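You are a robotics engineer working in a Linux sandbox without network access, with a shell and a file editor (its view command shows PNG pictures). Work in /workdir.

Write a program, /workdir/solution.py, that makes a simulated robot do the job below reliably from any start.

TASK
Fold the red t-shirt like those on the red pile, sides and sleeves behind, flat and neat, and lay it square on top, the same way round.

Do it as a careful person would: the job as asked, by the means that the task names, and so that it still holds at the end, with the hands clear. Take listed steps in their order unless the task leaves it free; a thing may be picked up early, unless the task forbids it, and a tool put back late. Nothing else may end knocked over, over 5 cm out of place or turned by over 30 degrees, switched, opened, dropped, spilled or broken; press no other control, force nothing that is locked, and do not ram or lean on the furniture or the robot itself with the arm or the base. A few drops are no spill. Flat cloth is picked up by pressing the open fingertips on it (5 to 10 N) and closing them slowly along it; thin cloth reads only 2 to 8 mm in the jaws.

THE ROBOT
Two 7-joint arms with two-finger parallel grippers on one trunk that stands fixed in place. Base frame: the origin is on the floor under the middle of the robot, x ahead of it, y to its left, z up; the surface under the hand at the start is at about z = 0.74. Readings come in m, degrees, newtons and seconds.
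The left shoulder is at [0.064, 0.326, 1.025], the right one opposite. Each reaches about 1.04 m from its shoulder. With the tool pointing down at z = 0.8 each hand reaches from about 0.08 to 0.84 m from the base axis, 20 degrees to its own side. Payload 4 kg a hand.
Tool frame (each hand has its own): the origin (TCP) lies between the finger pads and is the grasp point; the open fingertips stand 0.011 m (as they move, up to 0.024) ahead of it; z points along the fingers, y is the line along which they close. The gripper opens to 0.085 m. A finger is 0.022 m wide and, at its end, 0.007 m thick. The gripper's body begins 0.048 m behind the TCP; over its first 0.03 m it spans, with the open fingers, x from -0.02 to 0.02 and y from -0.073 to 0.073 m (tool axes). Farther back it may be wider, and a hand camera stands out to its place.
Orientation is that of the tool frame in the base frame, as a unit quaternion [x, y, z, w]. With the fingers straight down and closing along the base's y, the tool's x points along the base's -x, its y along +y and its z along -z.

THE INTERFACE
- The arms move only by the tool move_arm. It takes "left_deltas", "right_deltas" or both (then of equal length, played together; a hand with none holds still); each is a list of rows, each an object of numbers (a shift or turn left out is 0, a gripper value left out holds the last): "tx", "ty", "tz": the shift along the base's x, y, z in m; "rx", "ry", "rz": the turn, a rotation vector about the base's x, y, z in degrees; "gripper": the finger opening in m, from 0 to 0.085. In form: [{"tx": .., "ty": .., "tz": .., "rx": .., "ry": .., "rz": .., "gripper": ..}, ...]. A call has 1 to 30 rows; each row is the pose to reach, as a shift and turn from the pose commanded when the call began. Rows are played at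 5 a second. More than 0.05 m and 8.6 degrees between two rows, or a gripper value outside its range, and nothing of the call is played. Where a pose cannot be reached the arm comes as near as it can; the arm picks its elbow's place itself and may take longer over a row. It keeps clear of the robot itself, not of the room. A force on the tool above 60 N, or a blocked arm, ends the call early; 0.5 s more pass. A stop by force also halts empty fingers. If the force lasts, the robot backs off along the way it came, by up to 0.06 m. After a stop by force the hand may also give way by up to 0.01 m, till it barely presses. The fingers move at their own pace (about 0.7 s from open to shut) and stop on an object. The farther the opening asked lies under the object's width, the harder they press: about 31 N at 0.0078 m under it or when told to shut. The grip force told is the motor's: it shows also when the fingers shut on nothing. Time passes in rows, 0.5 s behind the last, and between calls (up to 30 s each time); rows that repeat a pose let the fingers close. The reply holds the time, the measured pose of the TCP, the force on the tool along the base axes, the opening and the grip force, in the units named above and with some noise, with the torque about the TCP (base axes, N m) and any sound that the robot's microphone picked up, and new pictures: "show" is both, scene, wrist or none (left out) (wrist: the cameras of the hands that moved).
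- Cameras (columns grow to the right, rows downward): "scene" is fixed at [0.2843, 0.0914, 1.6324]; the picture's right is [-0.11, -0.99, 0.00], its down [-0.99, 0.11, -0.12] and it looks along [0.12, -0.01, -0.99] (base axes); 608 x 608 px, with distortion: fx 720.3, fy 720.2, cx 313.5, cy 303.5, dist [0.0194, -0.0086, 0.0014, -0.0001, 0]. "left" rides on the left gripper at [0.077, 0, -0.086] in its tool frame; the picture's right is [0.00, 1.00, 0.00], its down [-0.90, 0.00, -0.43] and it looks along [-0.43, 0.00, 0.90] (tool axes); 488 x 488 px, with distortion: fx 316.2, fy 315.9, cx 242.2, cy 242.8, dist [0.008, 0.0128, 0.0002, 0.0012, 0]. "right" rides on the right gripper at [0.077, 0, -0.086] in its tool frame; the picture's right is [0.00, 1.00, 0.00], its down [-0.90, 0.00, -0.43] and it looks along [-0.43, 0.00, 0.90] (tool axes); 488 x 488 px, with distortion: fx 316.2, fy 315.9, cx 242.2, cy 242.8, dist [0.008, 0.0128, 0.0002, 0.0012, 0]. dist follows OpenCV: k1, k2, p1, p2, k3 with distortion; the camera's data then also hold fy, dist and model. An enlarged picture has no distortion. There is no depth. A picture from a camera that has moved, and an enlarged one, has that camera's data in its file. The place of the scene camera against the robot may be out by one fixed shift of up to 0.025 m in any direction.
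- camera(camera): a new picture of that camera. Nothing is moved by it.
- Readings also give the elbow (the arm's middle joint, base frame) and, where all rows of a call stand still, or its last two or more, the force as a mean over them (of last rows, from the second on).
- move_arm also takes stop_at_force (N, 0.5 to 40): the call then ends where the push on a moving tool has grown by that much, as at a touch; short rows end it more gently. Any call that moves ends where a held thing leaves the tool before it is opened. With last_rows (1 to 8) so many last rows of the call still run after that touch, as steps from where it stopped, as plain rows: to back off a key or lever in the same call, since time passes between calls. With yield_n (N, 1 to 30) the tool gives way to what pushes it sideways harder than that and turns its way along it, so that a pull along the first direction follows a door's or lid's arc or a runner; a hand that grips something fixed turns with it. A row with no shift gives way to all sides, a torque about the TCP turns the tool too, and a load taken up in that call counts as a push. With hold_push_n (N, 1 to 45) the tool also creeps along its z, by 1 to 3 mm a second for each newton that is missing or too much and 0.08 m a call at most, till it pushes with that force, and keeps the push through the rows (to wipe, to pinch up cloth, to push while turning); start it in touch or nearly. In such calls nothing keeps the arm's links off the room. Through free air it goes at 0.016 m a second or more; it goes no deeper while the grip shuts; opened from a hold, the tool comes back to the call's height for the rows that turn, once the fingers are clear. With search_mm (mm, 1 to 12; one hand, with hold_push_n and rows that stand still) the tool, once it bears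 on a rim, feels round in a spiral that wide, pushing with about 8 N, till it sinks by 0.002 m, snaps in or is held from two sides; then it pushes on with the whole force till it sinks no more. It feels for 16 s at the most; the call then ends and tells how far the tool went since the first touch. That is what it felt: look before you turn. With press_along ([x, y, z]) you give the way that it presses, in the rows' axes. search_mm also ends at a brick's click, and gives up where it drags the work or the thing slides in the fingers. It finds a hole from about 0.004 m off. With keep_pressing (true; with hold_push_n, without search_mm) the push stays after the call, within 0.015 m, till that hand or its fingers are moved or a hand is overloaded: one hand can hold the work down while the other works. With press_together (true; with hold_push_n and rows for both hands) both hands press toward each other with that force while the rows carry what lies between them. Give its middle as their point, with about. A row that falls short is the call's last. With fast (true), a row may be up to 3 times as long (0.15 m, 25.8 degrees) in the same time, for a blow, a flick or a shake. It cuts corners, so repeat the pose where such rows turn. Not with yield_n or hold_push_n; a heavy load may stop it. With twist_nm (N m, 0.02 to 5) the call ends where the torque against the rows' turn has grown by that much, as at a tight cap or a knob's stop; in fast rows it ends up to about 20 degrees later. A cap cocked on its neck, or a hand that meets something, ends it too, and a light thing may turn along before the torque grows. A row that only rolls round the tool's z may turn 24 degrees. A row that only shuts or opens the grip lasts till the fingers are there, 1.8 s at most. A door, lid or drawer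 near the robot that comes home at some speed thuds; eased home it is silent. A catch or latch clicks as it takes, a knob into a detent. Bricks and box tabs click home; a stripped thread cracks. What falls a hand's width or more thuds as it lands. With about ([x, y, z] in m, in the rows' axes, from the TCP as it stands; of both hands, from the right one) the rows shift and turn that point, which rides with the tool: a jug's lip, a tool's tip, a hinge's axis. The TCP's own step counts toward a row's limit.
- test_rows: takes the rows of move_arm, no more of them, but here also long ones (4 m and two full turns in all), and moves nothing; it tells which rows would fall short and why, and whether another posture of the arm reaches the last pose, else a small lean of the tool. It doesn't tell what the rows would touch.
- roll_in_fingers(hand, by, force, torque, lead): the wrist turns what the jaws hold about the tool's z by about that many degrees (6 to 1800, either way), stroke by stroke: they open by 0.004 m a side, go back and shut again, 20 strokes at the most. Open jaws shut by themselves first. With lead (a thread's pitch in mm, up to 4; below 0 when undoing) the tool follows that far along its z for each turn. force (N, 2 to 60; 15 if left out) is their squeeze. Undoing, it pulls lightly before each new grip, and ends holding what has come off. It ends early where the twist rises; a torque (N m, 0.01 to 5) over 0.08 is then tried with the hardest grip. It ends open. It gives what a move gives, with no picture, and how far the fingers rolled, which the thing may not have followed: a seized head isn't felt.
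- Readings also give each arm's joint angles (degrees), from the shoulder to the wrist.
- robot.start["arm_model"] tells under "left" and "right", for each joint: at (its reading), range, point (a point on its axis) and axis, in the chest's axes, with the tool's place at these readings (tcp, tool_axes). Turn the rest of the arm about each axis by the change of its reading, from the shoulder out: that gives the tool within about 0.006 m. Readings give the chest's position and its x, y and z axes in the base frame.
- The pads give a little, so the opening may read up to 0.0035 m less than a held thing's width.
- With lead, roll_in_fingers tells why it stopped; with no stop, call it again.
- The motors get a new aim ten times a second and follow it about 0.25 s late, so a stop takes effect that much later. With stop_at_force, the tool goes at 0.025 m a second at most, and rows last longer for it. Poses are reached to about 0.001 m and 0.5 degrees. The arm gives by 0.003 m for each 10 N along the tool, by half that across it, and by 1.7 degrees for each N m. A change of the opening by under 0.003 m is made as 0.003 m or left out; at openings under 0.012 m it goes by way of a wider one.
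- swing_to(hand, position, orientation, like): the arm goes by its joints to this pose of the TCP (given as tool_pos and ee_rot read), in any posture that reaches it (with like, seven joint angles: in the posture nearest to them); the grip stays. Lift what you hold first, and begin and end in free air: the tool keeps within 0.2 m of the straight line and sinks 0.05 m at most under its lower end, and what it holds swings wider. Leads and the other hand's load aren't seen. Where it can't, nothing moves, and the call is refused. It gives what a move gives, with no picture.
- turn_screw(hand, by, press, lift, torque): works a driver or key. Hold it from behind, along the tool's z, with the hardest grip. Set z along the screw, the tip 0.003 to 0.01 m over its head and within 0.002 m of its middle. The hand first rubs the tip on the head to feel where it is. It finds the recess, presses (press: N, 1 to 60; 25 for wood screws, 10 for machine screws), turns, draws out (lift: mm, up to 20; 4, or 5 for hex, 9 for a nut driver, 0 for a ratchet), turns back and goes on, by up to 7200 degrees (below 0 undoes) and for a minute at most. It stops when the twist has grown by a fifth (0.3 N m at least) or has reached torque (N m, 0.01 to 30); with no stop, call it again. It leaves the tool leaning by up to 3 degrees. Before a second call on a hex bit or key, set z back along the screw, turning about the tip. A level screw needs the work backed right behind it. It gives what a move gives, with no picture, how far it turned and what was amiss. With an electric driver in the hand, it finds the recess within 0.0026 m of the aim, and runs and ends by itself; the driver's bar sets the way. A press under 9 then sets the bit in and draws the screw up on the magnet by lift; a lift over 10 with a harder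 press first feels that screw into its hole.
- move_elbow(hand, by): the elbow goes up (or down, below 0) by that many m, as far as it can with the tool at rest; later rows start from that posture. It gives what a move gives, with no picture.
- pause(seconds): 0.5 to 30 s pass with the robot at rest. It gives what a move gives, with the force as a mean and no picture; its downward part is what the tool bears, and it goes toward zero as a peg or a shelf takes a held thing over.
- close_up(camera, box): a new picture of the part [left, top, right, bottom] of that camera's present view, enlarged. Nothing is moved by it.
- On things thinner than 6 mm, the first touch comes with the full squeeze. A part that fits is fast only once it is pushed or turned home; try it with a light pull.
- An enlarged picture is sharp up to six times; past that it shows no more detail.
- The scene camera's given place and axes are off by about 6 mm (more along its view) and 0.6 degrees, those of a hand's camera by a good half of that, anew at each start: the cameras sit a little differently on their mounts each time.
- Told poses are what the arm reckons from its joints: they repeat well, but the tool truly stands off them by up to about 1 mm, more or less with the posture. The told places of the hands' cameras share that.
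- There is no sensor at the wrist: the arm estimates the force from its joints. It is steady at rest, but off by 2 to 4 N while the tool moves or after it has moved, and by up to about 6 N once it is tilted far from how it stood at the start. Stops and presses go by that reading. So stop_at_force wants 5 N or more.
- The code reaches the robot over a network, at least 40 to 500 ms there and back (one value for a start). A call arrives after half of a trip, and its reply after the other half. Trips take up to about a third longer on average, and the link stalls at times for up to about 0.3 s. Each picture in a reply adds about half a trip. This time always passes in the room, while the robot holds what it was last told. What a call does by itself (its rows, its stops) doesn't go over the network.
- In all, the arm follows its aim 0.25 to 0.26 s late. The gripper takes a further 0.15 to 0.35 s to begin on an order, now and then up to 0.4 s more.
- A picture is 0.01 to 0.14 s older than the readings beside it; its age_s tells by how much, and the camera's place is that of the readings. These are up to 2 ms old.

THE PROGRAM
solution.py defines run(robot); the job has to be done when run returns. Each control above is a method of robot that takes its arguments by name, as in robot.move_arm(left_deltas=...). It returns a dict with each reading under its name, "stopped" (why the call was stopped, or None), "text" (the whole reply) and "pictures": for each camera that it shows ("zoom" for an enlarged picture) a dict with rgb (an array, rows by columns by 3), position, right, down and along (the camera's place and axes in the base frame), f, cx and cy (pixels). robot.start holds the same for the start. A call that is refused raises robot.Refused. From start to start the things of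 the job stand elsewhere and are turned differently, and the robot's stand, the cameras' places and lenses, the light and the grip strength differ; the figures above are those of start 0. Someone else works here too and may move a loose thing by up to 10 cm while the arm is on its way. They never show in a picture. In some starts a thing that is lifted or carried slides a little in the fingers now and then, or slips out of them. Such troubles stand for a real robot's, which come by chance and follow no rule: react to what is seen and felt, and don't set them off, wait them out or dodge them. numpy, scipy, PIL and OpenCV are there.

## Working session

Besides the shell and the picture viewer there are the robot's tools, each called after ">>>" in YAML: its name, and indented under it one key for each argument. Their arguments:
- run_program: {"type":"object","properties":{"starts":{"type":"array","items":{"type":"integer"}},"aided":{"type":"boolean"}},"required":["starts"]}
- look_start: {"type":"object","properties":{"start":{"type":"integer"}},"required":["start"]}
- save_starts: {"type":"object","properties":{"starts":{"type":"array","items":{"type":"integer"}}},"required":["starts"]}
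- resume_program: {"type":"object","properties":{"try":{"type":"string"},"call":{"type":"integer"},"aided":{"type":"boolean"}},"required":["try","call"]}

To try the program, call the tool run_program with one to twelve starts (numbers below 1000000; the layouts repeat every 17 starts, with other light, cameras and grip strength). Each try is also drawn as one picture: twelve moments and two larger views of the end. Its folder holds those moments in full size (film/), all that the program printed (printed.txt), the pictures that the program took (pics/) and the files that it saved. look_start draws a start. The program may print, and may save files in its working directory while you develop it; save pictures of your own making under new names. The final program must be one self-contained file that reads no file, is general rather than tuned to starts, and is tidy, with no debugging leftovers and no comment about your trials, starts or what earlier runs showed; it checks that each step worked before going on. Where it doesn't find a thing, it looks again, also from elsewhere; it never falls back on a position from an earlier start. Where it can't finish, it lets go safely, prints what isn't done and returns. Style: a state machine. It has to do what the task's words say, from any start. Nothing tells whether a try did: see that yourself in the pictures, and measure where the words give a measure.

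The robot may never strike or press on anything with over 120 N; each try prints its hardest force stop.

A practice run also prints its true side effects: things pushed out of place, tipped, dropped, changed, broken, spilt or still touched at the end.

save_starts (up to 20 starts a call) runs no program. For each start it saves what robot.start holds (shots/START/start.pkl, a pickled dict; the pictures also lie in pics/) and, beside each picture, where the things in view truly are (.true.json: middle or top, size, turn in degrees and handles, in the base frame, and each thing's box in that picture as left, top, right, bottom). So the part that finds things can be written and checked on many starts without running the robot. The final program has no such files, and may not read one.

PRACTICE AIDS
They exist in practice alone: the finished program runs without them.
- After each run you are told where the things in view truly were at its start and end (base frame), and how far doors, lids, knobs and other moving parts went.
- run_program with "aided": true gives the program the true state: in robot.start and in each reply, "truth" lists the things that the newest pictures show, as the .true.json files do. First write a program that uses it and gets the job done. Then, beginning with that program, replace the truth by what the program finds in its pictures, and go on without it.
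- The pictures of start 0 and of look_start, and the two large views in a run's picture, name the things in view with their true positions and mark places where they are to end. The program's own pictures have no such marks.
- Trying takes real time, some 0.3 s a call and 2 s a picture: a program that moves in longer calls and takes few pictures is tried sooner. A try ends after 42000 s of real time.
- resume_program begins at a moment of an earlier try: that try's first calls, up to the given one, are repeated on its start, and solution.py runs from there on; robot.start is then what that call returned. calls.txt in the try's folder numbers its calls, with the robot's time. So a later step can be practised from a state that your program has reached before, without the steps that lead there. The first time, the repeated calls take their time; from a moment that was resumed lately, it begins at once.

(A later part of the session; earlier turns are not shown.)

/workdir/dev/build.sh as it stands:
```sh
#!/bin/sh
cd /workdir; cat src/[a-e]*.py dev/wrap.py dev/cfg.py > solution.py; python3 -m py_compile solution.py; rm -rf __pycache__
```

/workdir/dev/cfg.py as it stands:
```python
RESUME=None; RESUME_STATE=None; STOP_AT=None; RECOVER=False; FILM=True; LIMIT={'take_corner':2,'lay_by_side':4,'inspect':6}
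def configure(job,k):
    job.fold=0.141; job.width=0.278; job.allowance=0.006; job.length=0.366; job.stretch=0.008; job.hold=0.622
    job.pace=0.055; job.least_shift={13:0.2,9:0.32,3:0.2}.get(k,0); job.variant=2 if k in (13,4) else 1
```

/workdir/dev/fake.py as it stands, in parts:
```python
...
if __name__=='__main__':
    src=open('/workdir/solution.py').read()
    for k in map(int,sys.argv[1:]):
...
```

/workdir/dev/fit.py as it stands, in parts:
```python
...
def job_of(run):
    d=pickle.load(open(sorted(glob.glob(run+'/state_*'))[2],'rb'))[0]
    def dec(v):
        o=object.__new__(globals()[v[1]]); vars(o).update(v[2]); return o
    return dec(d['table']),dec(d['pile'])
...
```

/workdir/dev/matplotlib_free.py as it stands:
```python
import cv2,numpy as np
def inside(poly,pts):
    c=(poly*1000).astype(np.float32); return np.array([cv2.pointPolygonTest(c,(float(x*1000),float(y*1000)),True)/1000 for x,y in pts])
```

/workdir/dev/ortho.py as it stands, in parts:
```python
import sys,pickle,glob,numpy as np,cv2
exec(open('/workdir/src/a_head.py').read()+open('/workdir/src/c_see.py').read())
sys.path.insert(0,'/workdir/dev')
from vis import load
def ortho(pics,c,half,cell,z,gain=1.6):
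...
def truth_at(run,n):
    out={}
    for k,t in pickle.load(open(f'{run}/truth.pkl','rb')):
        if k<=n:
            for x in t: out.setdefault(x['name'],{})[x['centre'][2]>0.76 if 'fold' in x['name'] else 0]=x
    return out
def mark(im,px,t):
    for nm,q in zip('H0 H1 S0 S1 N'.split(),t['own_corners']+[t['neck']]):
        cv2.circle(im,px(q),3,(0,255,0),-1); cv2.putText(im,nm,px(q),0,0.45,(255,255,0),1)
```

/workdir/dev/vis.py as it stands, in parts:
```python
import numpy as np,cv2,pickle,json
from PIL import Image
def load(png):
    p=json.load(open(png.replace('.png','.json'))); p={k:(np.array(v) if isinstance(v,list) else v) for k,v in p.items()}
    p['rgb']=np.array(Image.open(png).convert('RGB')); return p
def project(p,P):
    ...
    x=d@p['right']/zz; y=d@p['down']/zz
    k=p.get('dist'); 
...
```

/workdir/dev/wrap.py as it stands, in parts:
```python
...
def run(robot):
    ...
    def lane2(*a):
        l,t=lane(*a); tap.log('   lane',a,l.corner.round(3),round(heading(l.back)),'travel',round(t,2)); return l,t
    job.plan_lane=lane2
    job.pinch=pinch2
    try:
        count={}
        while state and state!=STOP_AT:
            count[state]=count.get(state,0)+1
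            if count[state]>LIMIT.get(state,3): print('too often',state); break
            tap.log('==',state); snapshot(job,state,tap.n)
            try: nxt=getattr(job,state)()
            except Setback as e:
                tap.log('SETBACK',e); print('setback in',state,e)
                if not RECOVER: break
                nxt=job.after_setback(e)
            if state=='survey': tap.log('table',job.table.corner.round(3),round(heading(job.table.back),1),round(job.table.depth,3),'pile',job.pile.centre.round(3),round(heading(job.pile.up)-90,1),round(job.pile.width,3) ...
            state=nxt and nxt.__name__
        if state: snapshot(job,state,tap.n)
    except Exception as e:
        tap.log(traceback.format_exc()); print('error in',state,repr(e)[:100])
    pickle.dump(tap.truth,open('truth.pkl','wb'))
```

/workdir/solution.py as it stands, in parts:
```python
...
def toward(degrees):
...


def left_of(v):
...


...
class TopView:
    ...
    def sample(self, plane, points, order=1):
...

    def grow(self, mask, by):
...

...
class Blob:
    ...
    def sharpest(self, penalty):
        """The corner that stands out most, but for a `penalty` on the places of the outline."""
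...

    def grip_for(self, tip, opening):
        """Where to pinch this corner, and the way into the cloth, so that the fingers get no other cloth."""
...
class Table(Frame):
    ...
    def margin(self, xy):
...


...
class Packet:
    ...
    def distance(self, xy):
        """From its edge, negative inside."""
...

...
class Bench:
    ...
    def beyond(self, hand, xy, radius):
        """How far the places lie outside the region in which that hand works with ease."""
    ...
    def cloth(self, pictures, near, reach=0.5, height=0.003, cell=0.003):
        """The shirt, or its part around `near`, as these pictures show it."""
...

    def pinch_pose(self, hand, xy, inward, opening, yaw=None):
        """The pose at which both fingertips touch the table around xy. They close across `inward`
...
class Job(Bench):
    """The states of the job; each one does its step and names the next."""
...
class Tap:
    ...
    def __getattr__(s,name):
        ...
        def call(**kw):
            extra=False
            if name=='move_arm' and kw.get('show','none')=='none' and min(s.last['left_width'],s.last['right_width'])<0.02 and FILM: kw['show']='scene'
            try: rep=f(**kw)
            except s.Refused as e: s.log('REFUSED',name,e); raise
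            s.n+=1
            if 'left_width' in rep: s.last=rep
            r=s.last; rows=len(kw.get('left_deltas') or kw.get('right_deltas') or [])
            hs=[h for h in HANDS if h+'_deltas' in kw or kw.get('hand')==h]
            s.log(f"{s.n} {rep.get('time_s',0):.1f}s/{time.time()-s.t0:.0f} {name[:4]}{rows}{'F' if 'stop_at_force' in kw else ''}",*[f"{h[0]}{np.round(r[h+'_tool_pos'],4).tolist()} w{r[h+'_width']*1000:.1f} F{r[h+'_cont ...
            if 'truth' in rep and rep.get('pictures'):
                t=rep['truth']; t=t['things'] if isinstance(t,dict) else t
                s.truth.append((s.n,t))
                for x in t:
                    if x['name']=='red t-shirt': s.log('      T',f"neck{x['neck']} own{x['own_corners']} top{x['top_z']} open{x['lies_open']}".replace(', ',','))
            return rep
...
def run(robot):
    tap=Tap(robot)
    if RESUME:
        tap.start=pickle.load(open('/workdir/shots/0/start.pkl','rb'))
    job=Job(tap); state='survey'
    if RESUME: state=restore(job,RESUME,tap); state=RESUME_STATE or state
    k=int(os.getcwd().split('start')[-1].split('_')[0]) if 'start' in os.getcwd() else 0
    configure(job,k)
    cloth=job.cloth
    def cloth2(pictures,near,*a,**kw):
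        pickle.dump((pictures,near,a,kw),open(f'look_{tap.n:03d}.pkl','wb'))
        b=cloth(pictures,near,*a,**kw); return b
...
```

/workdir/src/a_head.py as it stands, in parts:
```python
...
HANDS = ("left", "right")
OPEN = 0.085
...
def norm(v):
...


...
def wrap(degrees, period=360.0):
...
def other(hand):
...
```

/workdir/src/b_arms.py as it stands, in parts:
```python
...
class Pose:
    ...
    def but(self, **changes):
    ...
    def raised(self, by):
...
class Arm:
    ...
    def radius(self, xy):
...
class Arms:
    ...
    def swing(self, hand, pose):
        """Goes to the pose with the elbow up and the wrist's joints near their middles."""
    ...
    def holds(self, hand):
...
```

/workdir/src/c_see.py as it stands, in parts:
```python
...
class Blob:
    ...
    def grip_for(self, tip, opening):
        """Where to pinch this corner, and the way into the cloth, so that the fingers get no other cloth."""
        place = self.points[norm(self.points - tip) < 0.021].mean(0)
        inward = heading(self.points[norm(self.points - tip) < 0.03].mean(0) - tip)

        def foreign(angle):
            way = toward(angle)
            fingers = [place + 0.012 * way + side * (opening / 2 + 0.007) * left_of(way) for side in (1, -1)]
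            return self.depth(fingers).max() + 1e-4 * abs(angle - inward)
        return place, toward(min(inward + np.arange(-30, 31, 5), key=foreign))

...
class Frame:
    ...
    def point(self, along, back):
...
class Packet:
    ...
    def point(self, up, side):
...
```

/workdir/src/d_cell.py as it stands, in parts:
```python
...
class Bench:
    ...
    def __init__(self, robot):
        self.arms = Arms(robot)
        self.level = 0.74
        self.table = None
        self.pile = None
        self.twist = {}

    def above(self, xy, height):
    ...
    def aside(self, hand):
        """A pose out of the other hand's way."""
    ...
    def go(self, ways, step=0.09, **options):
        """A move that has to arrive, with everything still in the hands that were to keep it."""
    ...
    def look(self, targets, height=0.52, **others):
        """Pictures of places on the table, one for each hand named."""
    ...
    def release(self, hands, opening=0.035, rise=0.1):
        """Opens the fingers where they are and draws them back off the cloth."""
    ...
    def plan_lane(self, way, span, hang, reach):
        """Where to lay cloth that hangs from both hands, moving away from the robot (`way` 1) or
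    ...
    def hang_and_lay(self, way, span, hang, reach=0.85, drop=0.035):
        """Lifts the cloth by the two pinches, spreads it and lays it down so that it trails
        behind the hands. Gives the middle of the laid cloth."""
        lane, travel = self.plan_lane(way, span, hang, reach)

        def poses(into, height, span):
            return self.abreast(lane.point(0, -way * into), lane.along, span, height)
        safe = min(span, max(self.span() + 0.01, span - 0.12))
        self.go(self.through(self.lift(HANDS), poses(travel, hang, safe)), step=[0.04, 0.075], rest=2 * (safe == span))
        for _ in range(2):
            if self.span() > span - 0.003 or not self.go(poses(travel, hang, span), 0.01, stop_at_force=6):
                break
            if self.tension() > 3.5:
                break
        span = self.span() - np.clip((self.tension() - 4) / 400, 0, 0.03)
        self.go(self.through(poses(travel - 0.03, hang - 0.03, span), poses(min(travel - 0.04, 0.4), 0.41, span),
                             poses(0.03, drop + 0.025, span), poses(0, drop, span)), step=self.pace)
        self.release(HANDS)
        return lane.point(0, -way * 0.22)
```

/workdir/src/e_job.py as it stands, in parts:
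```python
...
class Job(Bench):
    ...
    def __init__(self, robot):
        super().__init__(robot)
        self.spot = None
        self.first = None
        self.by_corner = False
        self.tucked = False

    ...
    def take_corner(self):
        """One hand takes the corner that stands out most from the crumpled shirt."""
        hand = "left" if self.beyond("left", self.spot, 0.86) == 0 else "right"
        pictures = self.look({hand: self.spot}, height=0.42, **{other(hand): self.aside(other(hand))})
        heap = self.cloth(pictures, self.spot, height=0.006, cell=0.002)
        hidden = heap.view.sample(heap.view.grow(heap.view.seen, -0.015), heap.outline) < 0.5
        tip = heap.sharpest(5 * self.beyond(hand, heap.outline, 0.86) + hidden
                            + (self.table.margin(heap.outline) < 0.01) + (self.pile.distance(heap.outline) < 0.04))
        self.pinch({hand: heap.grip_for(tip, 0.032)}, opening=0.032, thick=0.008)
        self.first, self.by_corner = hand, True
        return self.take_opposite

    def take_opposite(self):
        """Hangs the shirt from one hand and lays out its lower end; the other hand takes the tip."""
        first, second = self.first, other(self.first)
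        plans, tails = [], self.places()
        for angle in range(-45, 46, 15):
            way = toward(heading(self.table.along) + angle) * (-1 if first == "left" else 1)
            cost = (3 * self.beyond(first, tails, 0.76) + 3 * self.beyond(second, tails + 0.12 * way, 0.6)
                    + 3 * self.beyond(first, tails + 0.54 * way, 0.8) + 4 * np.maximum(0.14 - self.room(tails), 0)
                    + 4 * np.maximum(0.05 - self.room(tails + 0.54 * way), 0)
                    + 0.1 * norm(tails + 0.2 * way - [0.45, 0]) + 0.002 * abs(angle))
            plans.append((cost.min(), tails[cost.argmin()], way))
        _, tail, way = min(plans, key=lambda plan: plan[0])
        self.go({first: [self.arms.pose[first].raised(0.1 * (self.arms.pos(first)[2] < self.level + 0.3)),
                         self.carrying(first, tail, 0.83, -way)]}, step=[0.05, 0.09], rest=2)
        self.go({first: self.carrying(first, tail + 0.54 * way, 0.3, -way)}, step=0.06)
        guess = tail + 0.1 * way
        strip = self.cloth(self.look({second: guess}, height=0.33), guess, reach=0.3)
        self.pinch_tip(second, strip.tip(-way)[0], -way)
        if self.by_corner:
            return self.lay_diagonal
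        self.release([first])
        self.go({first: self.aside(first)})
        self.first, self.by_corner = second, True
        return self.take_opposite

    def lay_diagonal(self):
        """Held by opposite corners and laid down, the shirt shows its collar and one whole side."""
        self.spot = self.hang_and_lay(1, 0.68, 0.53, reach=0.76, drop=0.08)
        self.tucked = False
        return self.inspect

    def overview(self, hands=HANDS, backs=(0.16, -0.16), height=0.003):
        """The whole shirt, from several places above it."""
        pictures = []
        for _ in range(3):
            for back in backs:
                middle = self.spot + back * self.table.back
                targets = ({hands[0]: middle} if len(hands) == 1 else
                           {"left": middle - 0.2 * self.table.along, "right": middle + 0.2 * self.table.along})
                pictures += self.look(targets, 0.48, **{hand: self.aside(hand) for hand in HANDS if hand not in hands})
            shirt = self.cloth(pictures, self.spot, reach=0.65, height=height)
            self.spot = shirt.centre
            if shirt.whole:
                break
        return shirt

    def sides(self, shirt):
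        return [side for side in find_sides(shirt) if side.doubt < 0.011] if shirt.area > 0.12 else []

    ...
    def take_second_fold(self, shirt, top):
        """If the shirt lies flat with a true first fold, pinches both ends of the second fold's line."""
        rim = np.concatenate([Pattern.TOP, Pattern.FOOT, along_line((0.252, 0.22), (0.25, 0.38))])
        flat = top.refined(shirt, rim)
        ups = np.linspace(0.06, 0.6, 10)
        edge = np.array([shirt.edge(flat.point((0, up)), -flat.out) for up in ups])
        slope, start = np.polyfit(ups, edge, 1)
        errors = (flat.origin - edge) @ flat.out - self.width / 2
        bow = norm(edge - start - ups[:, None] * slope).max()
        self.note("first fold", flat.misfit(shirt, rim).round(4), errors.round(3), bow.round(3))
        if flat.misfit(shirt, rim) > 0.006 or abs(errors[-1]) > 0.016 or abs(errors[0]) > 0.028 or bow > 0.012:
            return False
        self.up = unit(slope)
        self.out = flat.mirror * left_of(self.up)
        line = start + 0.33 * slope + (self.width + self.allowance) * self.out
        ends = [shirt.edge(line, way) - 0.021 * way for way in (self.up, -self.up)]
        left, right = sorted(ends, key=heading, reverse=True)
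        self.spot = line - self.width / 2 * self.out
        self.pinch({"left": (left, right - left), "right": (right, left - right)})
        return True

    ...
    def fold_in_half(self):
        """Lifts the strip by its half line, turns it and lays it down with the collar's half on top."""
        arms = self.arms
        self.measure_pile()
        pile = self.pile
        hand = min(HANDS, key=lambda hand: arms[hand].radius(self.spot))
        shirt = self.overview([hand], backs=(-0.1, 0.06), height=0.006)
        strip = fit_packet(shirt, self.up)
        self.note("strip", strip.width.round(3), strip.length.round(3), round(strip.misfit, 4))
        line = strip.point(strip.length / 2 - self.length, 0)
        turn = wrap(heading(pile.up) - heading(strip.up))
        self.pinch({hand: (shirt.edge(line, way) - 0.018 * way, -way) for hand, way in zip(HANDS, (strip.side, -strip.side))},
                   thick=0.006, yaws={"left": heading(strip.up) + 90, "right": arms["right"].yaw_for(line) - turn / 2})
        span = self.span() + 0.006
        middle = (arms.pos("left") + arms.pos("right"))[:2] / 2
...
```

```bash
cd /workdir; cat > /tmp/p2.py <<'E'
import sys,pickle,glob
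sys.path.insert(0,'/workdir/dev')
from ortho import ortho,truth_at,mark
exec(open('/workdir/solution.py').read())
class R: start=pickle.load(open('/workdir/shots/0/start.pkl','rb'))
ims=[]
for k in (0,1,2,3,4,5,9,10,11,12,13,14):
    run=f'/workdir/runs/007_start{k}'
    d=pickle.load(open(sorted(glob.glob(run+'/state_*'))[2],'rb'))[0]
    def dec(v):
        o=object.__new__(globals()[v[1]]); vars(o).update(v[2]); return o
    j=Job(R); j.table=dec(d['table']); j.pile=dec(d['pile'])
    f=sorted(glob.glob(run+'/look_*'))[0]; pics,near,a,kw=pickle.load(open(f,'rb'))
    hand = "left" if j.beyond("left", near, 0.86) == 0 else "right"
    heap=j.cloth(pics,near,height=0.006,cell=0.002)
    hidden = heap.view.sample(heap.view.grow(heap.view.seen, -0.015), heap.outline) < 0.5
    tip = heap.sharpest(5 * j.beyond(hand, heap.outline, 0.86) + hidden+ (j.table.margin(heap.outline) < 0.01) + (j.pile.distance(heap.outline) < 0.04))
    place,way=heap.grip_for(tip,0.032)
    im,px=ortho(pics,tip,0.08,0.0005,0.746,1.35)
    mark(im,px,truth_at(run,int(f[-7:-4]))['red t-shirt'][0])
    pose=j.pinch_pose(hand,place,way,0.032); w=toward(pose.yaw)
    for s in (1,-1):
        c=place+s*(0.016+0.0035)*left_of(w)
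        q=[c+a*0.011*w+b*0.0035*left_of(w) for a,b in((1,1),(1,-1),(-1,-1),(-1,1))]
        cv2.polylines(im,[np.array([px(x) for x in q])],True,(255,255,255),1)
    cv2.putText(im,f'{k} {hand} {np.round(pose.tilt)}',(4,14),0,.45,(0,255,255),1); ims.append(im[:320,:320])
cv2.imwrite('/tmp/a.png',np.vstack([np.hstack(ims[i:i+4]) for i in (0,4,8)]))
E
python3 /tmp/p2.py
```

```text
(no output)
```

View /tmp/a.png

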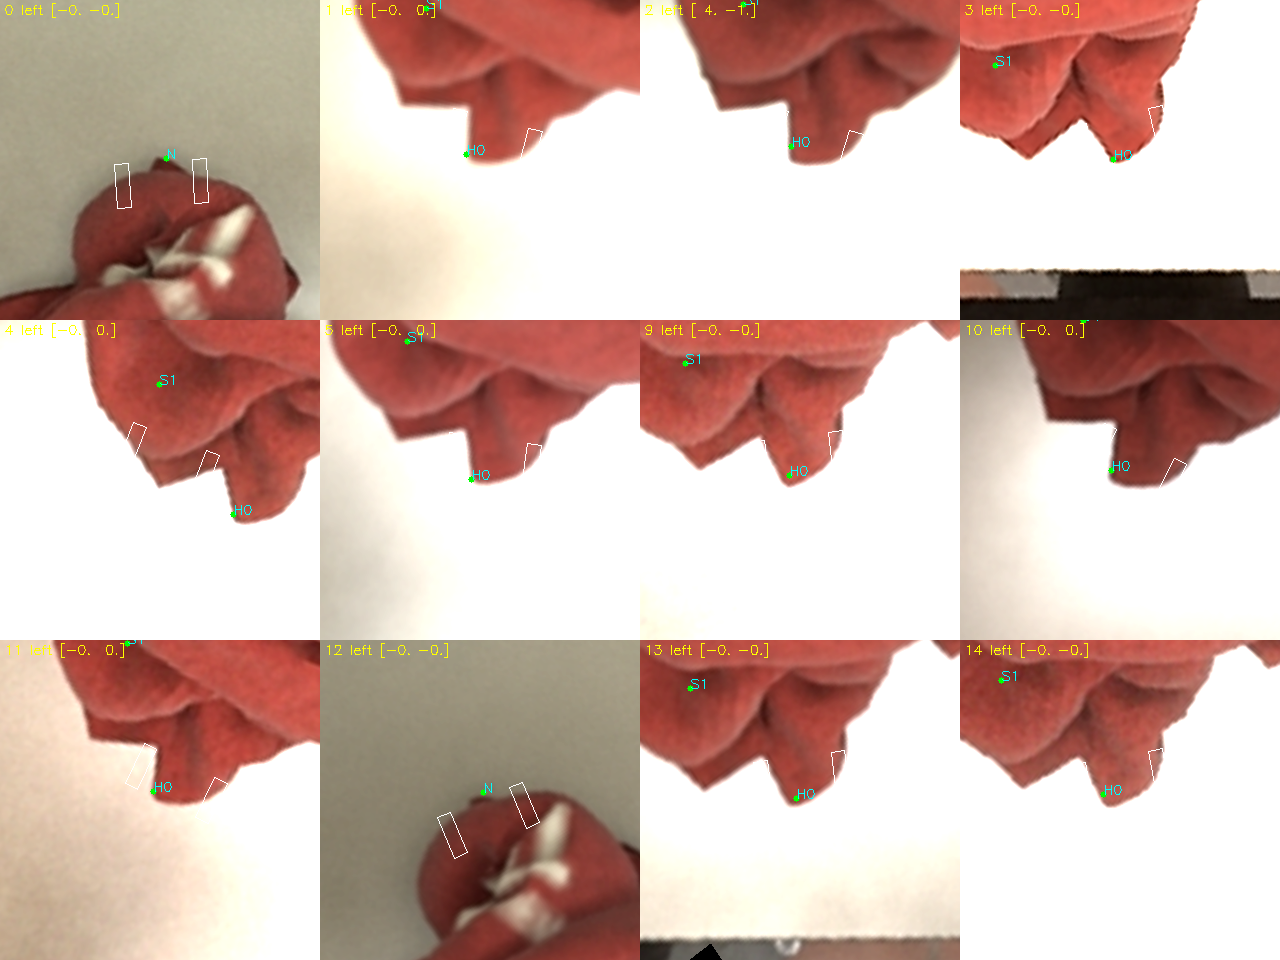

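```bash
cd /workdir; for k in 0 4 12; do grep -A6 '== take_corner' runs/007_start$k/log.txt | cut -c1-200 | head -8; done; cat >> /tmp/p2.py <<'E'
for k in (0,4,12):
    run=f'/workdir/runs/007_start{k}'
    f=sorted(glob.glob(run+'/look_*'))[0]; t=truth_at(run,int(f[-7:-4]))['red t-shirt'][0]; h=np.array(t['own_corners'][0][:2])
    d=pickle.load(open(sorted(glob.glob(run+'/state_*'))[2],'rb'))[0]; j.table=dec(d['table']); j.pile=dec(d['pile'])
    print(k,h,j.beyond('left',h,0.86),j.table.margin(h),j.arms['left'].radius(h))
E
python3 /tmp/p2.py
```

```text
== take_corner
6 21.5s/70 move3 l[0.4221,0.166,1.1609] w85.2 F[3.6,2.4,-0.1] g0 J[11,5,-14,81,1,84,-1] r[0.3618,-0.6482,1.1896] w85.2 F[0.7,-0.8,-0.5] g0 J[-27,10,26,70,-5,90,4] 
      T neck[0.567,0.145,0.749] own[[0.292,0.21,0.742],[0.427,0.179,0.741],[0.337,0.086,0.743],[0.36,0.242,0.741]] top0.881 open0.13
   pinch {'left': ([0.306, 0.202], 257)} {'thick': 0.008}
7 24.4s/157 move6 l[0.3051,0.1999,0.7821] w40.4 F[0.3,2.6,0.2] g0 J[21,28,-8,137,16,15,-30] 
8 26.1s/276 move7F l[0.3065,0.2015,0.7654] w40.4 F[2.6,2.0,2.5] g1 J[23,32,-6,137,16,12,-31] stopped in row 6 (left hand): the force on the tool changed by as much
9 28.8s/425 move4 l[0.3064,0.2007,0.767] w4.8 F[2.8,-0.1,6.8] g18 J[23,31,-6,138,16,11,-31] 
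== take_corner
7 25.8s/93 move5 l[0.3645,-0.2671,1.1604] w85.2 F[-0.3,-1.7,-0.1] g0 J[56,44,-30,25,24,95,-6] r[0.3583,-0.6517,1.1913] w85.2 F[-0.6,-2.8,-1.1] g0 J[-28,10,25,70,-5,90,5] 
      T neck[0.554,-0.356,0.749] own[[0.275,-0.313,0.742],[0.412,-0.333,0.741],[0.33,-0.433,0.743],[0.34,-0.276,0.741]] top0.881 open0.13
   pinch {'left': ([0.292, -0.32], 259)} {'thick': 0.008}
8 28.5s/187 move5 l[0.2914,-0.3199,0.7831] w40.0 F[-0.4,-1.0,0.5] g0 J[66,69,-15,39,15,74,-65] 
9 30.3s/329 move7F l[0.2921,-0.3211,0.7663] w40.4 F[0.0,-0.5,4.3] g0 J[66,70,-14,39,15,72,-65] stopped in row 6 (left hand): the force on the tool changed by as much
10 37.2s/775 move4 l[0.2922,-0.3207,0.7674] w8.5 F[0.0,-0.5,5.5] g2 J[66,70,-15,39,14,72,-64] 
== take_corner
6 24.5s/92 move4 l[0.3849,-0.1159,1.1604] w85.3 F[0.5,-1.0,-2.3] g0 J[40,30,-30,50,17,94,-9] r[0.3598,-0.6505,1.1896] w85.3 F[-0.4,0.0,-1.0] g0 J[-29,10,24,70,-5,90,5] 
      T neck[0.526,-0.08,0.749] own[[0.248,-0.122,0.742],[0.384,-0.1,0.741],[0.336,-0.22,0.743],[0.299,-0.067,0.741]] top0.881 open0.13
   pinch {'left': ([0.261, -0.129], -78)} {'thick': 0.008}
7 27.9s/183 move6 l[0.2597,-0.1301,0.7825] w40.3 F[0.6,-1.1,0.3] g0 J[77,45,17,95,-18,43,-63] 
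8 29.9s/334 move7F l[0.2614,-0.1287,0.7647] w40.3 F[1.0,-0.8,0.8] g0 J[77,47,17,95,-18,41,-63] stopped in row 6 (left hand): the force on the tool changed by as much
9 32.6s/488 move4 l[0.2615,-0.1294,0.7666] w4.4 F[2.5,-1.1,3.1] g23 J[76,46,17,96,-19,41,-62] 
0 [0.292 0.21 ] 0.018802756522967923 0.08508092542065758 0.2611972434770321
4 [ 0.275 -0.313] 0.037959999999999966 0.07025812323165602 0.677992625328624
12 [ 0.248 -0.122] 0.02200000000000002 0.0419999999999999 0.4895385582362231
```

```bash
cd /workdir; python3 - <<'E'
s=open('src/e_job.py').read()
s=s.replace("""        tip = heap.sharpest(5 * self.beyond(hand, heap.outline, 0.86) + hidden
""","""        tip = heap.sharpest(5 * np.maximum(self.beyond(hand, heap.outline, 0.82) - 0.08, 0) + hidden
""")
s=s.replace("side.doubt < 0.011]","side.doubt < self.most_doubt]")
open('src/e_job.py','w').write(s)
s=open('/tmp/p2.py').read()
s=s.replace("5 * j.beyond(hand, heap.outline, 0.86)","5*np.maximum(j.beyond(hand, heap.outline, 0.82)-0.08,0)")
open('/tmp/p2.py','w').write(s)
s=open('dev/cfg.py').read()
s=s.replace("job.pace=0.055;","job.pace=0.055; job.most_doubt=0.014;")
open('dev/cfg.py','w').write(s)
E
sh dev/build.sh; python3 /tmp/p2.py >/dev/null; ls runs | head -30; python3 dev/fit.py /tmp/b.png 4 0.002 007_0:29 2>&1 | tail -3; for k in 0 1 2 3 4 5 9 10 11 12 13 14; do echo $k $(ls runs/007_start$k | grep -E 'look|state' | sed 's/.pkl//' | tr '\n' ' '); done
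```

```text
002_start1
003_start0
004_start0
004_start11
004_start3
004_start5
004_start6
004_start8
005_start0
005_start1
005_start10
005_start11
005_start13
005_start14
005_start15
005_start2
005_start4
005_start5
005_start7
005_start9
006_start0
006_start1
006_start10
006_start11
006_start13
006_start14
006_start2
006_start3
006_start4
006_start5
007_0:29 0.3s area 0.239 print 0.0054 [(np.float64(11.0), np.float32(5.6), None), (np.float64(15.3), np.float32(6.5), None), (np.float64(17.1), np.float32(6.2), np.float32(2.1))]
0 look_006 look_012 look_013 look_020 look_021 look_029 state_000_survey state_005_take_corner state_009_take_opposite state_016_take_sleeve state_024_lay_out state_027_inspect state_033_tuck_near_side state_036_tuck_near_side
1 look_006 look_012 look_013 look_020 look_021 state_000_survey state_005_take_corner state_009_take_opposite state_016_take_sleeve state_024_take_sleeve
2 look_007 look_013 look_014 look_021 look_022 look_030 look_031 state_000_survey state_006_take_corner state_010_take_opposite state_017_take_sleeve state_025_lay_out state_028_inspect state_035_lay_out state_036_lay_out
3 look_006 look_012 look_013 look_020 look_021 look_029 look_030 look_031 state_000_survey state_005_take_corner state_009_take_opposite state_016_take_sleeve state_024_lay_out state_027_inspect state_035_inspect
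4 look_007 look_013 look_014 look_021 look_022 look_030 look_031 look_032 state_000_survey state_006_take_corner state_010_take_opposite state_017_take_sleeve state_025_lay_out state_028_inspect state_036_lay_out state_037_lay_out
5 look_006 look_012 look_013 look_020 look_021 state_000_survey state_005_take_corner state_009_take_opposite state_016_take_sleeve state_024_lay_out state_025_lay_out
9 look_006 state_000_survey state_005_take_corner state_009_take_opposite state_010_take_opposite
10 look_006 state_000_survey state_005_take_corner state_009_take_opposite state_010_take_opposite
11 look_006 look_012 look_013 look_020 look_021 look_029 look_038 look_047 state_000_survey state_005_take_corner state_009_take_opposite state_016_take_sleeve state_024_lay_out state_027_inspect state_033_tuck_near_side state_036_tuck_far_side state_045_fold_in_half state_053_fold_in_half
12 look_006 look_012 look_013 look_020 look_021 look_029 state_000_survey state_005_take_corner state_009_take_opposite state_016_take_sleeve state_024_lay_out state_027_inspect state_033_tuck_near_side state_035_tuck_near_side
13 look_006 look_012 look_013 look_020 look_021 look_029 state_000_survey state_005_take_corner state_009_take_opposite state_016_take_sleeve state_024_lay_out state_027_inspect state_029_inspect
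14 look_006 look_012 look_013 look_020 look_021 look_029 state_000_survey state_005_take_corner state_009_take_opposite state_016_take_sleeve state_024_lay_out state_027_inspect state_033_tuck_near_side state_035_tuck_near_side
```

View /tmp/a.png

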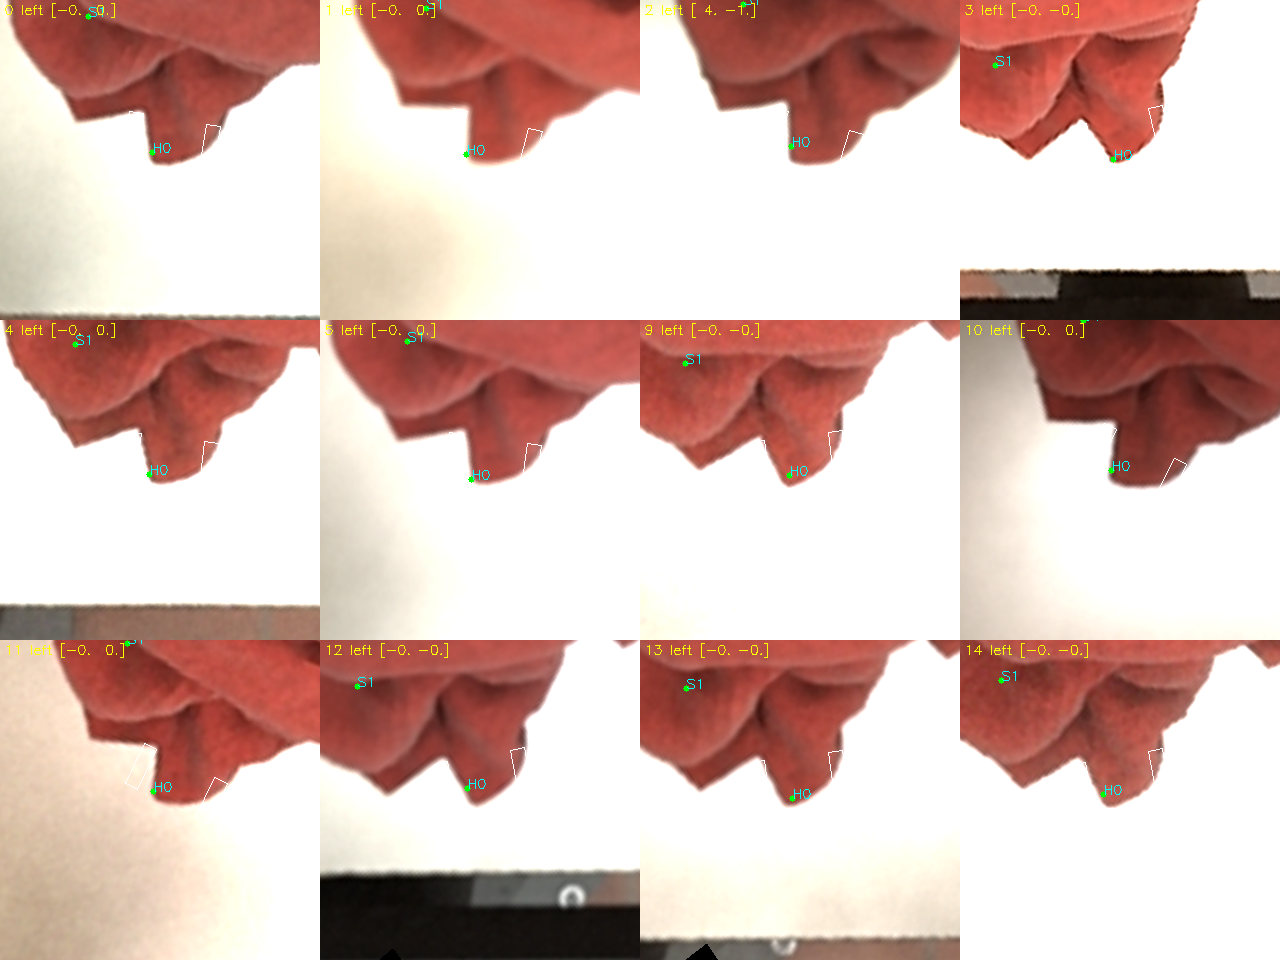

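```bash
cd /workdir; python3 - <<'E'
s=open('src/c_see.py').read()
s=s.replace("place = self.points[norm(self.points - tip) < 0.021].mean(0)","place = self.points[norm(self.points - tip) < 0.019].mean(0)")
open('src/c_see.py','w').write(s)
s=open('src/e_job.py').read()
s+='''
    def recover(self, state, setback):
        """The state from which to go on after a setback."""
        arms = self.arms
        if isinstance(setback, Missed):
            return state
        holding = [hand for hand in HANDS if arms.holds(hand)]
        self.tucked = False
        if len(holding) == 1 and not isinstance(setback, Stuck):
            self.first, self.by_corner = holding[0], self.by_corner and state == self.take_opposite
            free = other(self.first)
            self.go({free: [arms.pose[free].raised(0.08).but(grip=OPEN), self.aside(free)]})
            return self.take_opposite
        self.release(HANDS)
        if isinstance(setback, Stuck):
            for hand in HANDS:
                arms.swing(hand, self.aside(hand))
        return self.inspect
'''
s=s.replace("""        self.go({first: [self.arms.pose[first].raised(0.1 * (""","""        self.spot = tail + 0.2 * way
        self.go({first: [self.arms.pose[first].raised(0.1 * (""")
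open('src/e_job.py','w').write(s)
s=open('src/d_cell.py').read()
s=s.replace("""        lane, travel = self.plan_lane(way, span, hang, reach)
""","""        lane, travel = self.plan_lane(way, span, hang, reach)
        self.spot = lane.point(0, -way * 0.22)
""").replace("""        self.release(HANDS)
        return lane.point(0, -way * 0.22)""","""        self.release(HANDS)""").replace("""behind the hands. Gives the middle of the laid cloth.\"\"\"""","""behind the hands.\"\"\"""").replace("""        self.pile = None
        self.twist""","""        self.pile = None
        self.spot = None
        self.twist""")
open('src/d_cell.py','w').write(s)
s=open('src/e_job.py').read()
s=s.replace("self.spot = self.hang_and_lay","self.hang_and_lay").replace("""        self.spot = None
        self.first = None""","""        self.first = None""")
open('src/e_job.py','w').write(s)
s=open('dev/wrap.py').read()
s=s.replace("nxt=job.after_setback(e)","nxt=job.recover(getattr(job,state),e)")
s=s.replace("""            if count[state]>LIMIT.get(state,3): print('too often',state); break""","""            if count[state]>LIMIT.get(state,3): print('too often',state); break
            if tap.last.get('time_s',0)>TMAX and state in('take_corner','take_opposite','lay_diagonal','lay_by_side'): print('too late',state); break""")
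open('dev/wrap.py','w').write(s)
s=open('dev/cfg.py').read()
s=s.replace("RECOVER=False","RECOVER=True; TMAX=200").replace("'inspect':6","'inspect':6,'take_opposite':4")
open('dev/cfg.py','w').write(s)
E
sh dev/build.sh; cat dev/cfg.py;  FLAT=1 OMP_NUM_THREADS=1 python3 dev/fake.py 1 4 10; OMP_NUM_THREADS=1 python3 dev/fake.py 5;  grep -v '^[0-9]' /tmp/fake_start5/log.txt | cut -c1-200
```

```text
RESUME=None; RESUME_STATE=None; STOP_AT=None; RECOVER=True; TMAX=200; FILM=True; LIMIT={'take_corner':2,'lay_by_side':4,'inspect':6,'take_opposite':4}
def configure(job,k):
    job.fold=0.141; job.width=0.278; job.allowance=0.006; job.length=0.366; job.stretch=0.008; job.hold=0.622
    job.pace=0.055; job.most_doubt=0.014; job.least_shift={13:0.2,9:0.32,3:0.2}.get(k,0); job.variant=2 if k in (13,4) else 1
too often lay_by_side
1 done 104
too often lay_by_side
4 done 105
   HANDS CLOSE [0.54 0.14 0.96] [ 0.47 -0.    0.97]
   HANDS CLOSE [0.56 0.11 0.93] [0.46 0.   0.94]
   HANDS CLOSE [0.58 0.09 0.9 ] [0.45 0.01 0.91]
10 done 95
too often take_corner
5 done 149
== survey
table [0.21  0.698] 0.0 0.78 pile [ 0.487 -0.279] -97.0 0.275 0.348
== take_corner
   pinch {'left': ([0.56, 0.017], 128)} {'opening': 0.032, 'thick': 0.008}
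== take_opposite
   pinch {'right': ([0.575, 0.112], 71)} {'thick': 0.004}
== lay_diagonal
   lane (1, 0.68, 0.53, 0.76) [0.765 0.263] 0 travel 0.49
   tension 0.0 span 0.65
   tension 0.0 span 0.652
   tension 0.0 span 0.652
== inspect
   sides [(16.7, True, -84, -174), (17.4, True, -100, 170), (17.5, True, 76, 166)] print 0.0 area 0.177
== take_corner
   pinch {'left': ([0.765, -0.053], 93)} {'opening': 0.032, 'thick': 0.008}
== take_opposite
   pinch {'right': ([0.43, 0.053], 74)} {'thick': 0.004}
== lay_diagonal
   lane (1, 0.68, 0.53, 0.76) [0.765 0.263] 0 travel 0.49
   tension 0.0 span 0.673
   tension 0.0 span 0.674
   tension 0.0 span 0.674
== inspect
   sides [(11.7, False, 106, -164), (16.1, True, -104, -14), (16.5, True, -120, 150)] print 0.004 area 0.205
   pinch {'left': ([0.585, 0.481], -85), 'right': ([0.629, -0.05], 95)} {}
== lay_by_side
   lane (np.float64(-1.0), 0.622, 0.53, 0.85) [0.27  0.248] 0 travel 0.53
   tension 0.0 span 0.622
== inspect
   sides [(12.9, True, -79, 11), (13.0, True, -79, 11), (17.4, True, -73, 17)] print 0.0004 area 0.171
   pinch {'left': ([0.441, 0.549], -87), 'right': ([0.469, 0.012], 93)} {}
== lay_by_side
   lane (np.float64(-1.0), 0.622, 0.53, 0.85) [0.27  0.248] 0 travel 0.53
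   tension 0.0 span 0.622
== inspect
   sides [(13.4, True, -88, 2), (15.5, False, -51, 39), (32.0, False, -59, -149)] print 0.0 area 0.249
   pinch {'left': ([0.545, 0.498], -93), 'right': ([0.514, -0.055], 87)} {}
== lay_by_side
   lane (np.float64(-1.0), 0.622, 0.53, 0.85) [0.27  0.248] 0 travel 0.53
   tension 0.0 span 0.603
   tension 0.0 span 0.604
   tension 0.0 span 0.604
== inspect
   sides [(14.9, False, 87, -3), (15.3, False, -79, 11), (18.0, True, 166, -104)] print 0.007 area 0.186
```

```bash
cd /workdir; grep -A14 '== fold_in_half' /tmp/fake_start10/log.txt | cut -c1-200; grep -v '^[0-9]' /tmp/fake_start4/log.txt | cut -c1-200 | head -30
```

```text
== fold_in_half
24 54.6s/5 move9 l[0.39,0.33,1.19] w85.0 F[0,0,0] g0 J[0] r[0.6319,-0.6227,1.19] w85.0 F[0,0,0] g0 J[0] 
25 56.5s/5 move6 l[0.39,0.33,1.19] w85.0 F[0,0,0] g0 J[0] r[0.4136,-0.0016,1.22] w85.0 F[0,0,0] g0 J[0] 
26 57.6s/5 move2 l[0.39,0.33,1.19] w85.0 F[0,0,0] g0 J[0] r[0.5568,-0.0124,1.22] w85.0 F[0,0,0] g0 J[0] 
27 58.7s/5 move2 l[0.39,0.33,1.19] w85.0 F[0,0,0] g0 J[0] r[0.4333,-0.0118,1.22] w85.0 F[0,0,0] g0 J[0] 
28 59.8s/5 move2 l[0.39,0.33,1.19] w85.0 F[0,0,0] g0 J[0] r[0.5589,-0.0323,1.22] w85.0 F[0,0,0] g0 J[0] 
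29 60.9s/6 move2 l[0.39,0.33,1.19] w85.0 F[0,0,0] g0 J[0] r[0.4327,-0.0127,1.22] w85.0 F[0,0,0] g0 J[0] 
30 62.0s/6 move2 l[0.39,0.33,1.19] w85.0 F[0,0,0] g0 J[0] r[0.5583,-0.0332,1.22] w85.0 F[0,0,0] g0 J[0] 
   strip 0.246 0.66 0.0066
   pinch {'left': ([0.636, 0.019], -179), 'right': ([0.421, 0.017], 1)} {'thick': 0.006, 'yaws': {'left': 0.6433682372460083, 'right': 161.89544905184042}}
31 65.5s/6 move14 l[0.6363,0.0195,0.7806] w40.0 F[0,0,0] g0 J[0] r[0.4213,0.017,0.7806] w40.0 F[0,0,0] g0 J[0] 
32 67.0s/6 move7F l[0.6363,0.0195,0.7642] w40.0 F[0,0,0] g0 J[0] push
33 68.5s/6 move7F r[0.4213,0.017,0.7642] w40.0 F[0,0,0] g0 J[0] push
34 70.6s/6 move7 l[0.6363,0.0195,0.7644] w4.0 F[0,0,0] g0 J[0] r[0.4213,0.017,0.7644] w4.0 F[0,0,0] g0 J[0] 
35 75.9s/7 move23 l[0.7697,-0.374,1.2] w4.0 F[0,0,0] g0 J[0] r[0.8453,-0.5817,1.2] w4.0 F[0,0,0] g0 J[0] 
== survey
table [0.206 0.3  ] 0.0 0.776 pile [ 0.49  -0.732] -97.0 0.274 0.348
== take_corner
   lane (1, 0.62, 0.53, 0.85) [ 0.806 -0.195] 0 travel 0.52
== inspect
   sides [(1.1, True, -90, -180), (1.3, True, -90, 0), (13.3, True, -110, -20)] print 0.0076 area 0.357
   pinch {'left': ([0.465, 0.126], -90), 'right': ([0.466, -0.488], 90)} {}
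== lay_by_side
   lane (np.float64(-1.0), 0.622, 0.53, 0.85) [ 0.311 -0.15 ] 0 travel 0.53
   tension 0.0 span 0.622
== inspect
   sides [(1.4, True, -91, -1), (16.2, True, -70, -160), (17.0, True, -109, -19)] print 0.0075 area 0.28
   first fold 0.0008 [0.017 0.017 0.014 0.011 0.01  0.01  0.01  0.01  0.013 0.019] 0.007
   pinch {'left': ([0.584, 0.159], -90), 'right': ([0.583, -0.452], 90)} {}
== lay_by_side
   lane (np.float64(1.0), 0.622, 0.53, 0.85) [ 0.806 -0.195] 0 travel 0.52
   tension 0.0 span 0.621
== inspect
   sides [(9.7, False, -90, 180), (16.6, True, 155, -115), (30.6, False, 180, 90)] print 0.0074 area 0.248
   pinch {'left': ([0.551, 0.095], -89), 'right': ([0.559, -0.501], 91)} {}
== lay_by_side
   lane (np.float64(-1.0), 0.622, 0.53, 0.85) [ 0.311 -0.15 ] 0 travel 0.53
   tension 0.0 span 0.608
   tension 0.0 span 0.609
   tension 0.0 span 0.609
== inspect
   sides [(1.8, True, -92, -2), (16.3, True, 112, 22), (19.0, True, -72, -162)] print 0.0054 area 0.266
   pinch {'left': ([0.582, 0.147], -93), 'right': ([0.555, -0.464], 87)} {}
== lay_by_side
   lane (np.float64(1.0), 0.622, 0.53, 0.85) [ 0.806 -0.195] 0 travel 0.52
```

```bash
cd /workdir; python3 - <<'E'
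s=open('src/e_job.py').read()
old=s[s.index("    def overview(self"):s.index("    def sides(self")]
new='''    def overview(self, backs=(0.16, -0.16), height=0.003):
        """The whole shirt, from several places above it."""
        pictures = []
        for _ in range(3):
            for back in backs:
                middle = self.spot + back * self.table.back
                pictures += self.look({"left": middle - 0.2 * self.table.along,
                                       "right": middle + 0.2 * self.table.along}, 0.48)
            shirt = self.cloth(pictures, self.spot, reach=0.65, height=height)
            self.spot = shirt.centre
            if shirt.whole:
                break
        return shirt

'''
s=s.replace(old,new)
s=s.replace("""        hand = min(HANDS, key=lambda hand: arms[hand].radius(self.spot))
        shirt = self.overview([hand], backs=(-0.1, 0.06), height=0.006)""","""        shirt = self.overview(backs=(0.06, -0.1), height=0.006)""")
s=s.replace("abs(errors[-1]) > 0.016 or abs(errors[0]) > 0.028 or bow > 0.012","abs(errors[-1]) > 0.025 or abs(errors[0]) > 0.035 or bow > 0.015")
open('src/e_job.py','w').write(s)
E
sh dev/build.sh; FLAT=1 OMP_NUM_THREADS=1 python3 dev/fake.py 0 1 2 4 10 14
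```

```text
0 done 78
too often lay_by_side
1 done 104
2 done 93
setback in carry_to_pile the fingers pinched nothing
setback in carry_to_pile the fingers pinched nothing
setback in carry_to_pile the fingers pinched nothing
too often carry_to_pile
4 done 131
10 done 90
14 done 81
```

```bash
cd /workdir; grep -A22 '== fold_in_half' /tmp/fake_start4/log.txt | cut -c1-200
```

```text
== fold_in_half
25 56.7s/5 move7 l[0.39,0.33,1.19] w85.0 F[0,0,0] g0 J[0] r[0.4903,-0.7322,1.19] w85.0 F[0,0,0] g0 J[0] 
26 58.2s/5 move4 l[0.4962,0.0507,1.22] w85.0 F[0,0,0] g0 J[0] r[0.4962,-0.3493,1.22] w85.0 F[0,0,0] g0 J[0] 
27 59.3s/5 move2 l[0.3362,0.0507,1.22] w85.0 F[0,0,0] g0 J[0] r[0.3362,-0.3493,1.22] w85.0 F[0,0,0] g0 J[0] 
   strip 0.278 0.664 0.0046
   pinch {'left': ([0.555, -0.124], -180), 'right': ([0.31, -0.125], 0)} {'thick': 0.006, 'yaws': {'left': 0.35932604612979446, 'right': 167.6190966703229}}
28 62.2s/6 move11 l[0.5548,-0.1236,0.7806] w40.0 F[0,0,0] g0 J[0] r[0.3098,-0.1251,0.7806] w40.0 F[0,0,0] g0 J[0] 
29 63.7s/6 move7F l[0.5548,-0.1236,0.7642] w40.0 F[0,0,0] g0 J[0] push
30 65.2s/6 move7F r[0.3098,-0.1251,0.7642] w40.0 F[0,0,0] g0 J[0] push
31 67.3s/6 move7 l[0.5548,-0.1236,0.7644] w4.0 F[0,0,0] g0 J[0] r[0.3098,-0.1251,0.7644] w4.0 F[0,0,0] g0 J[0] 
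32 72.4s/6 move22 l[0.7027,-0.4304,1.2] w4.0 F[0,0,0] g0 J[0] r[0.6722,-0.6795,1.2] w4.0 F[0,0,0] g0 J[0] 
33 75.9s/7 move14 l[0.3722,-0.3899,0.78] w4.0 F[0,0,0] g0 J[0] r[0.3417,-0.6391,0.82] w4.0 F[0,0,0] g0 J[0] 
34 77.8s/7 move6 l[0.3676,-0.3794,0.8793] w35.0 F[0,0,0] g0 J[0] r[0.3417,-0.6391,0.92] w35.0 F[0,0,0] g0 J[0] 
== carry_to_pile
35 80.1s/7 move8 l[0.39,0.33,1.19] w85.0 F[0,0,0] g0 J[0] r[0.5148,-0.5338,1.16] w85.0 F[0,0,0] g0 J[0] 
   pinch {'right': ([0.346, -0.633], 83)} {'thick': np.float64(0.052000000000000005)}
36 82.2s/7 move7 r[0.3464,-0.6334,0.8266] w40.0 F[0,0,0] g0 J[0] 
37 83.9s/7 move16F r[0.3464,-0.6334,0.8032] w40.0 F[0,0,0] g0 J[0] push
38 86.0s/7 move7 r[0.3464,-0.6334,0.8034] w4.0 F[0,0,0] g0 J[0] 
39 87.7s/7 move5 r[0.3343,-0.7326,0.822] w4.0 F[0,0,0] g0 J[0] 
40 89.6s/8 move6 r[0.3343,-0.7326,0.922] w35.0 F[0,0,0] g0 J[0] 
41 91.5s/8 move6 l[0.39,0.33,1.19] w85.0 F[0,0,0] g0 J[0] r[0.5148,-0.5338,1.16] w85.0 F[0,0,0] g0 J[0] 
   pinch {'right': ([0.609, -0.666], 83)} {'thick': np.float64(0.052000000000000005)}
```

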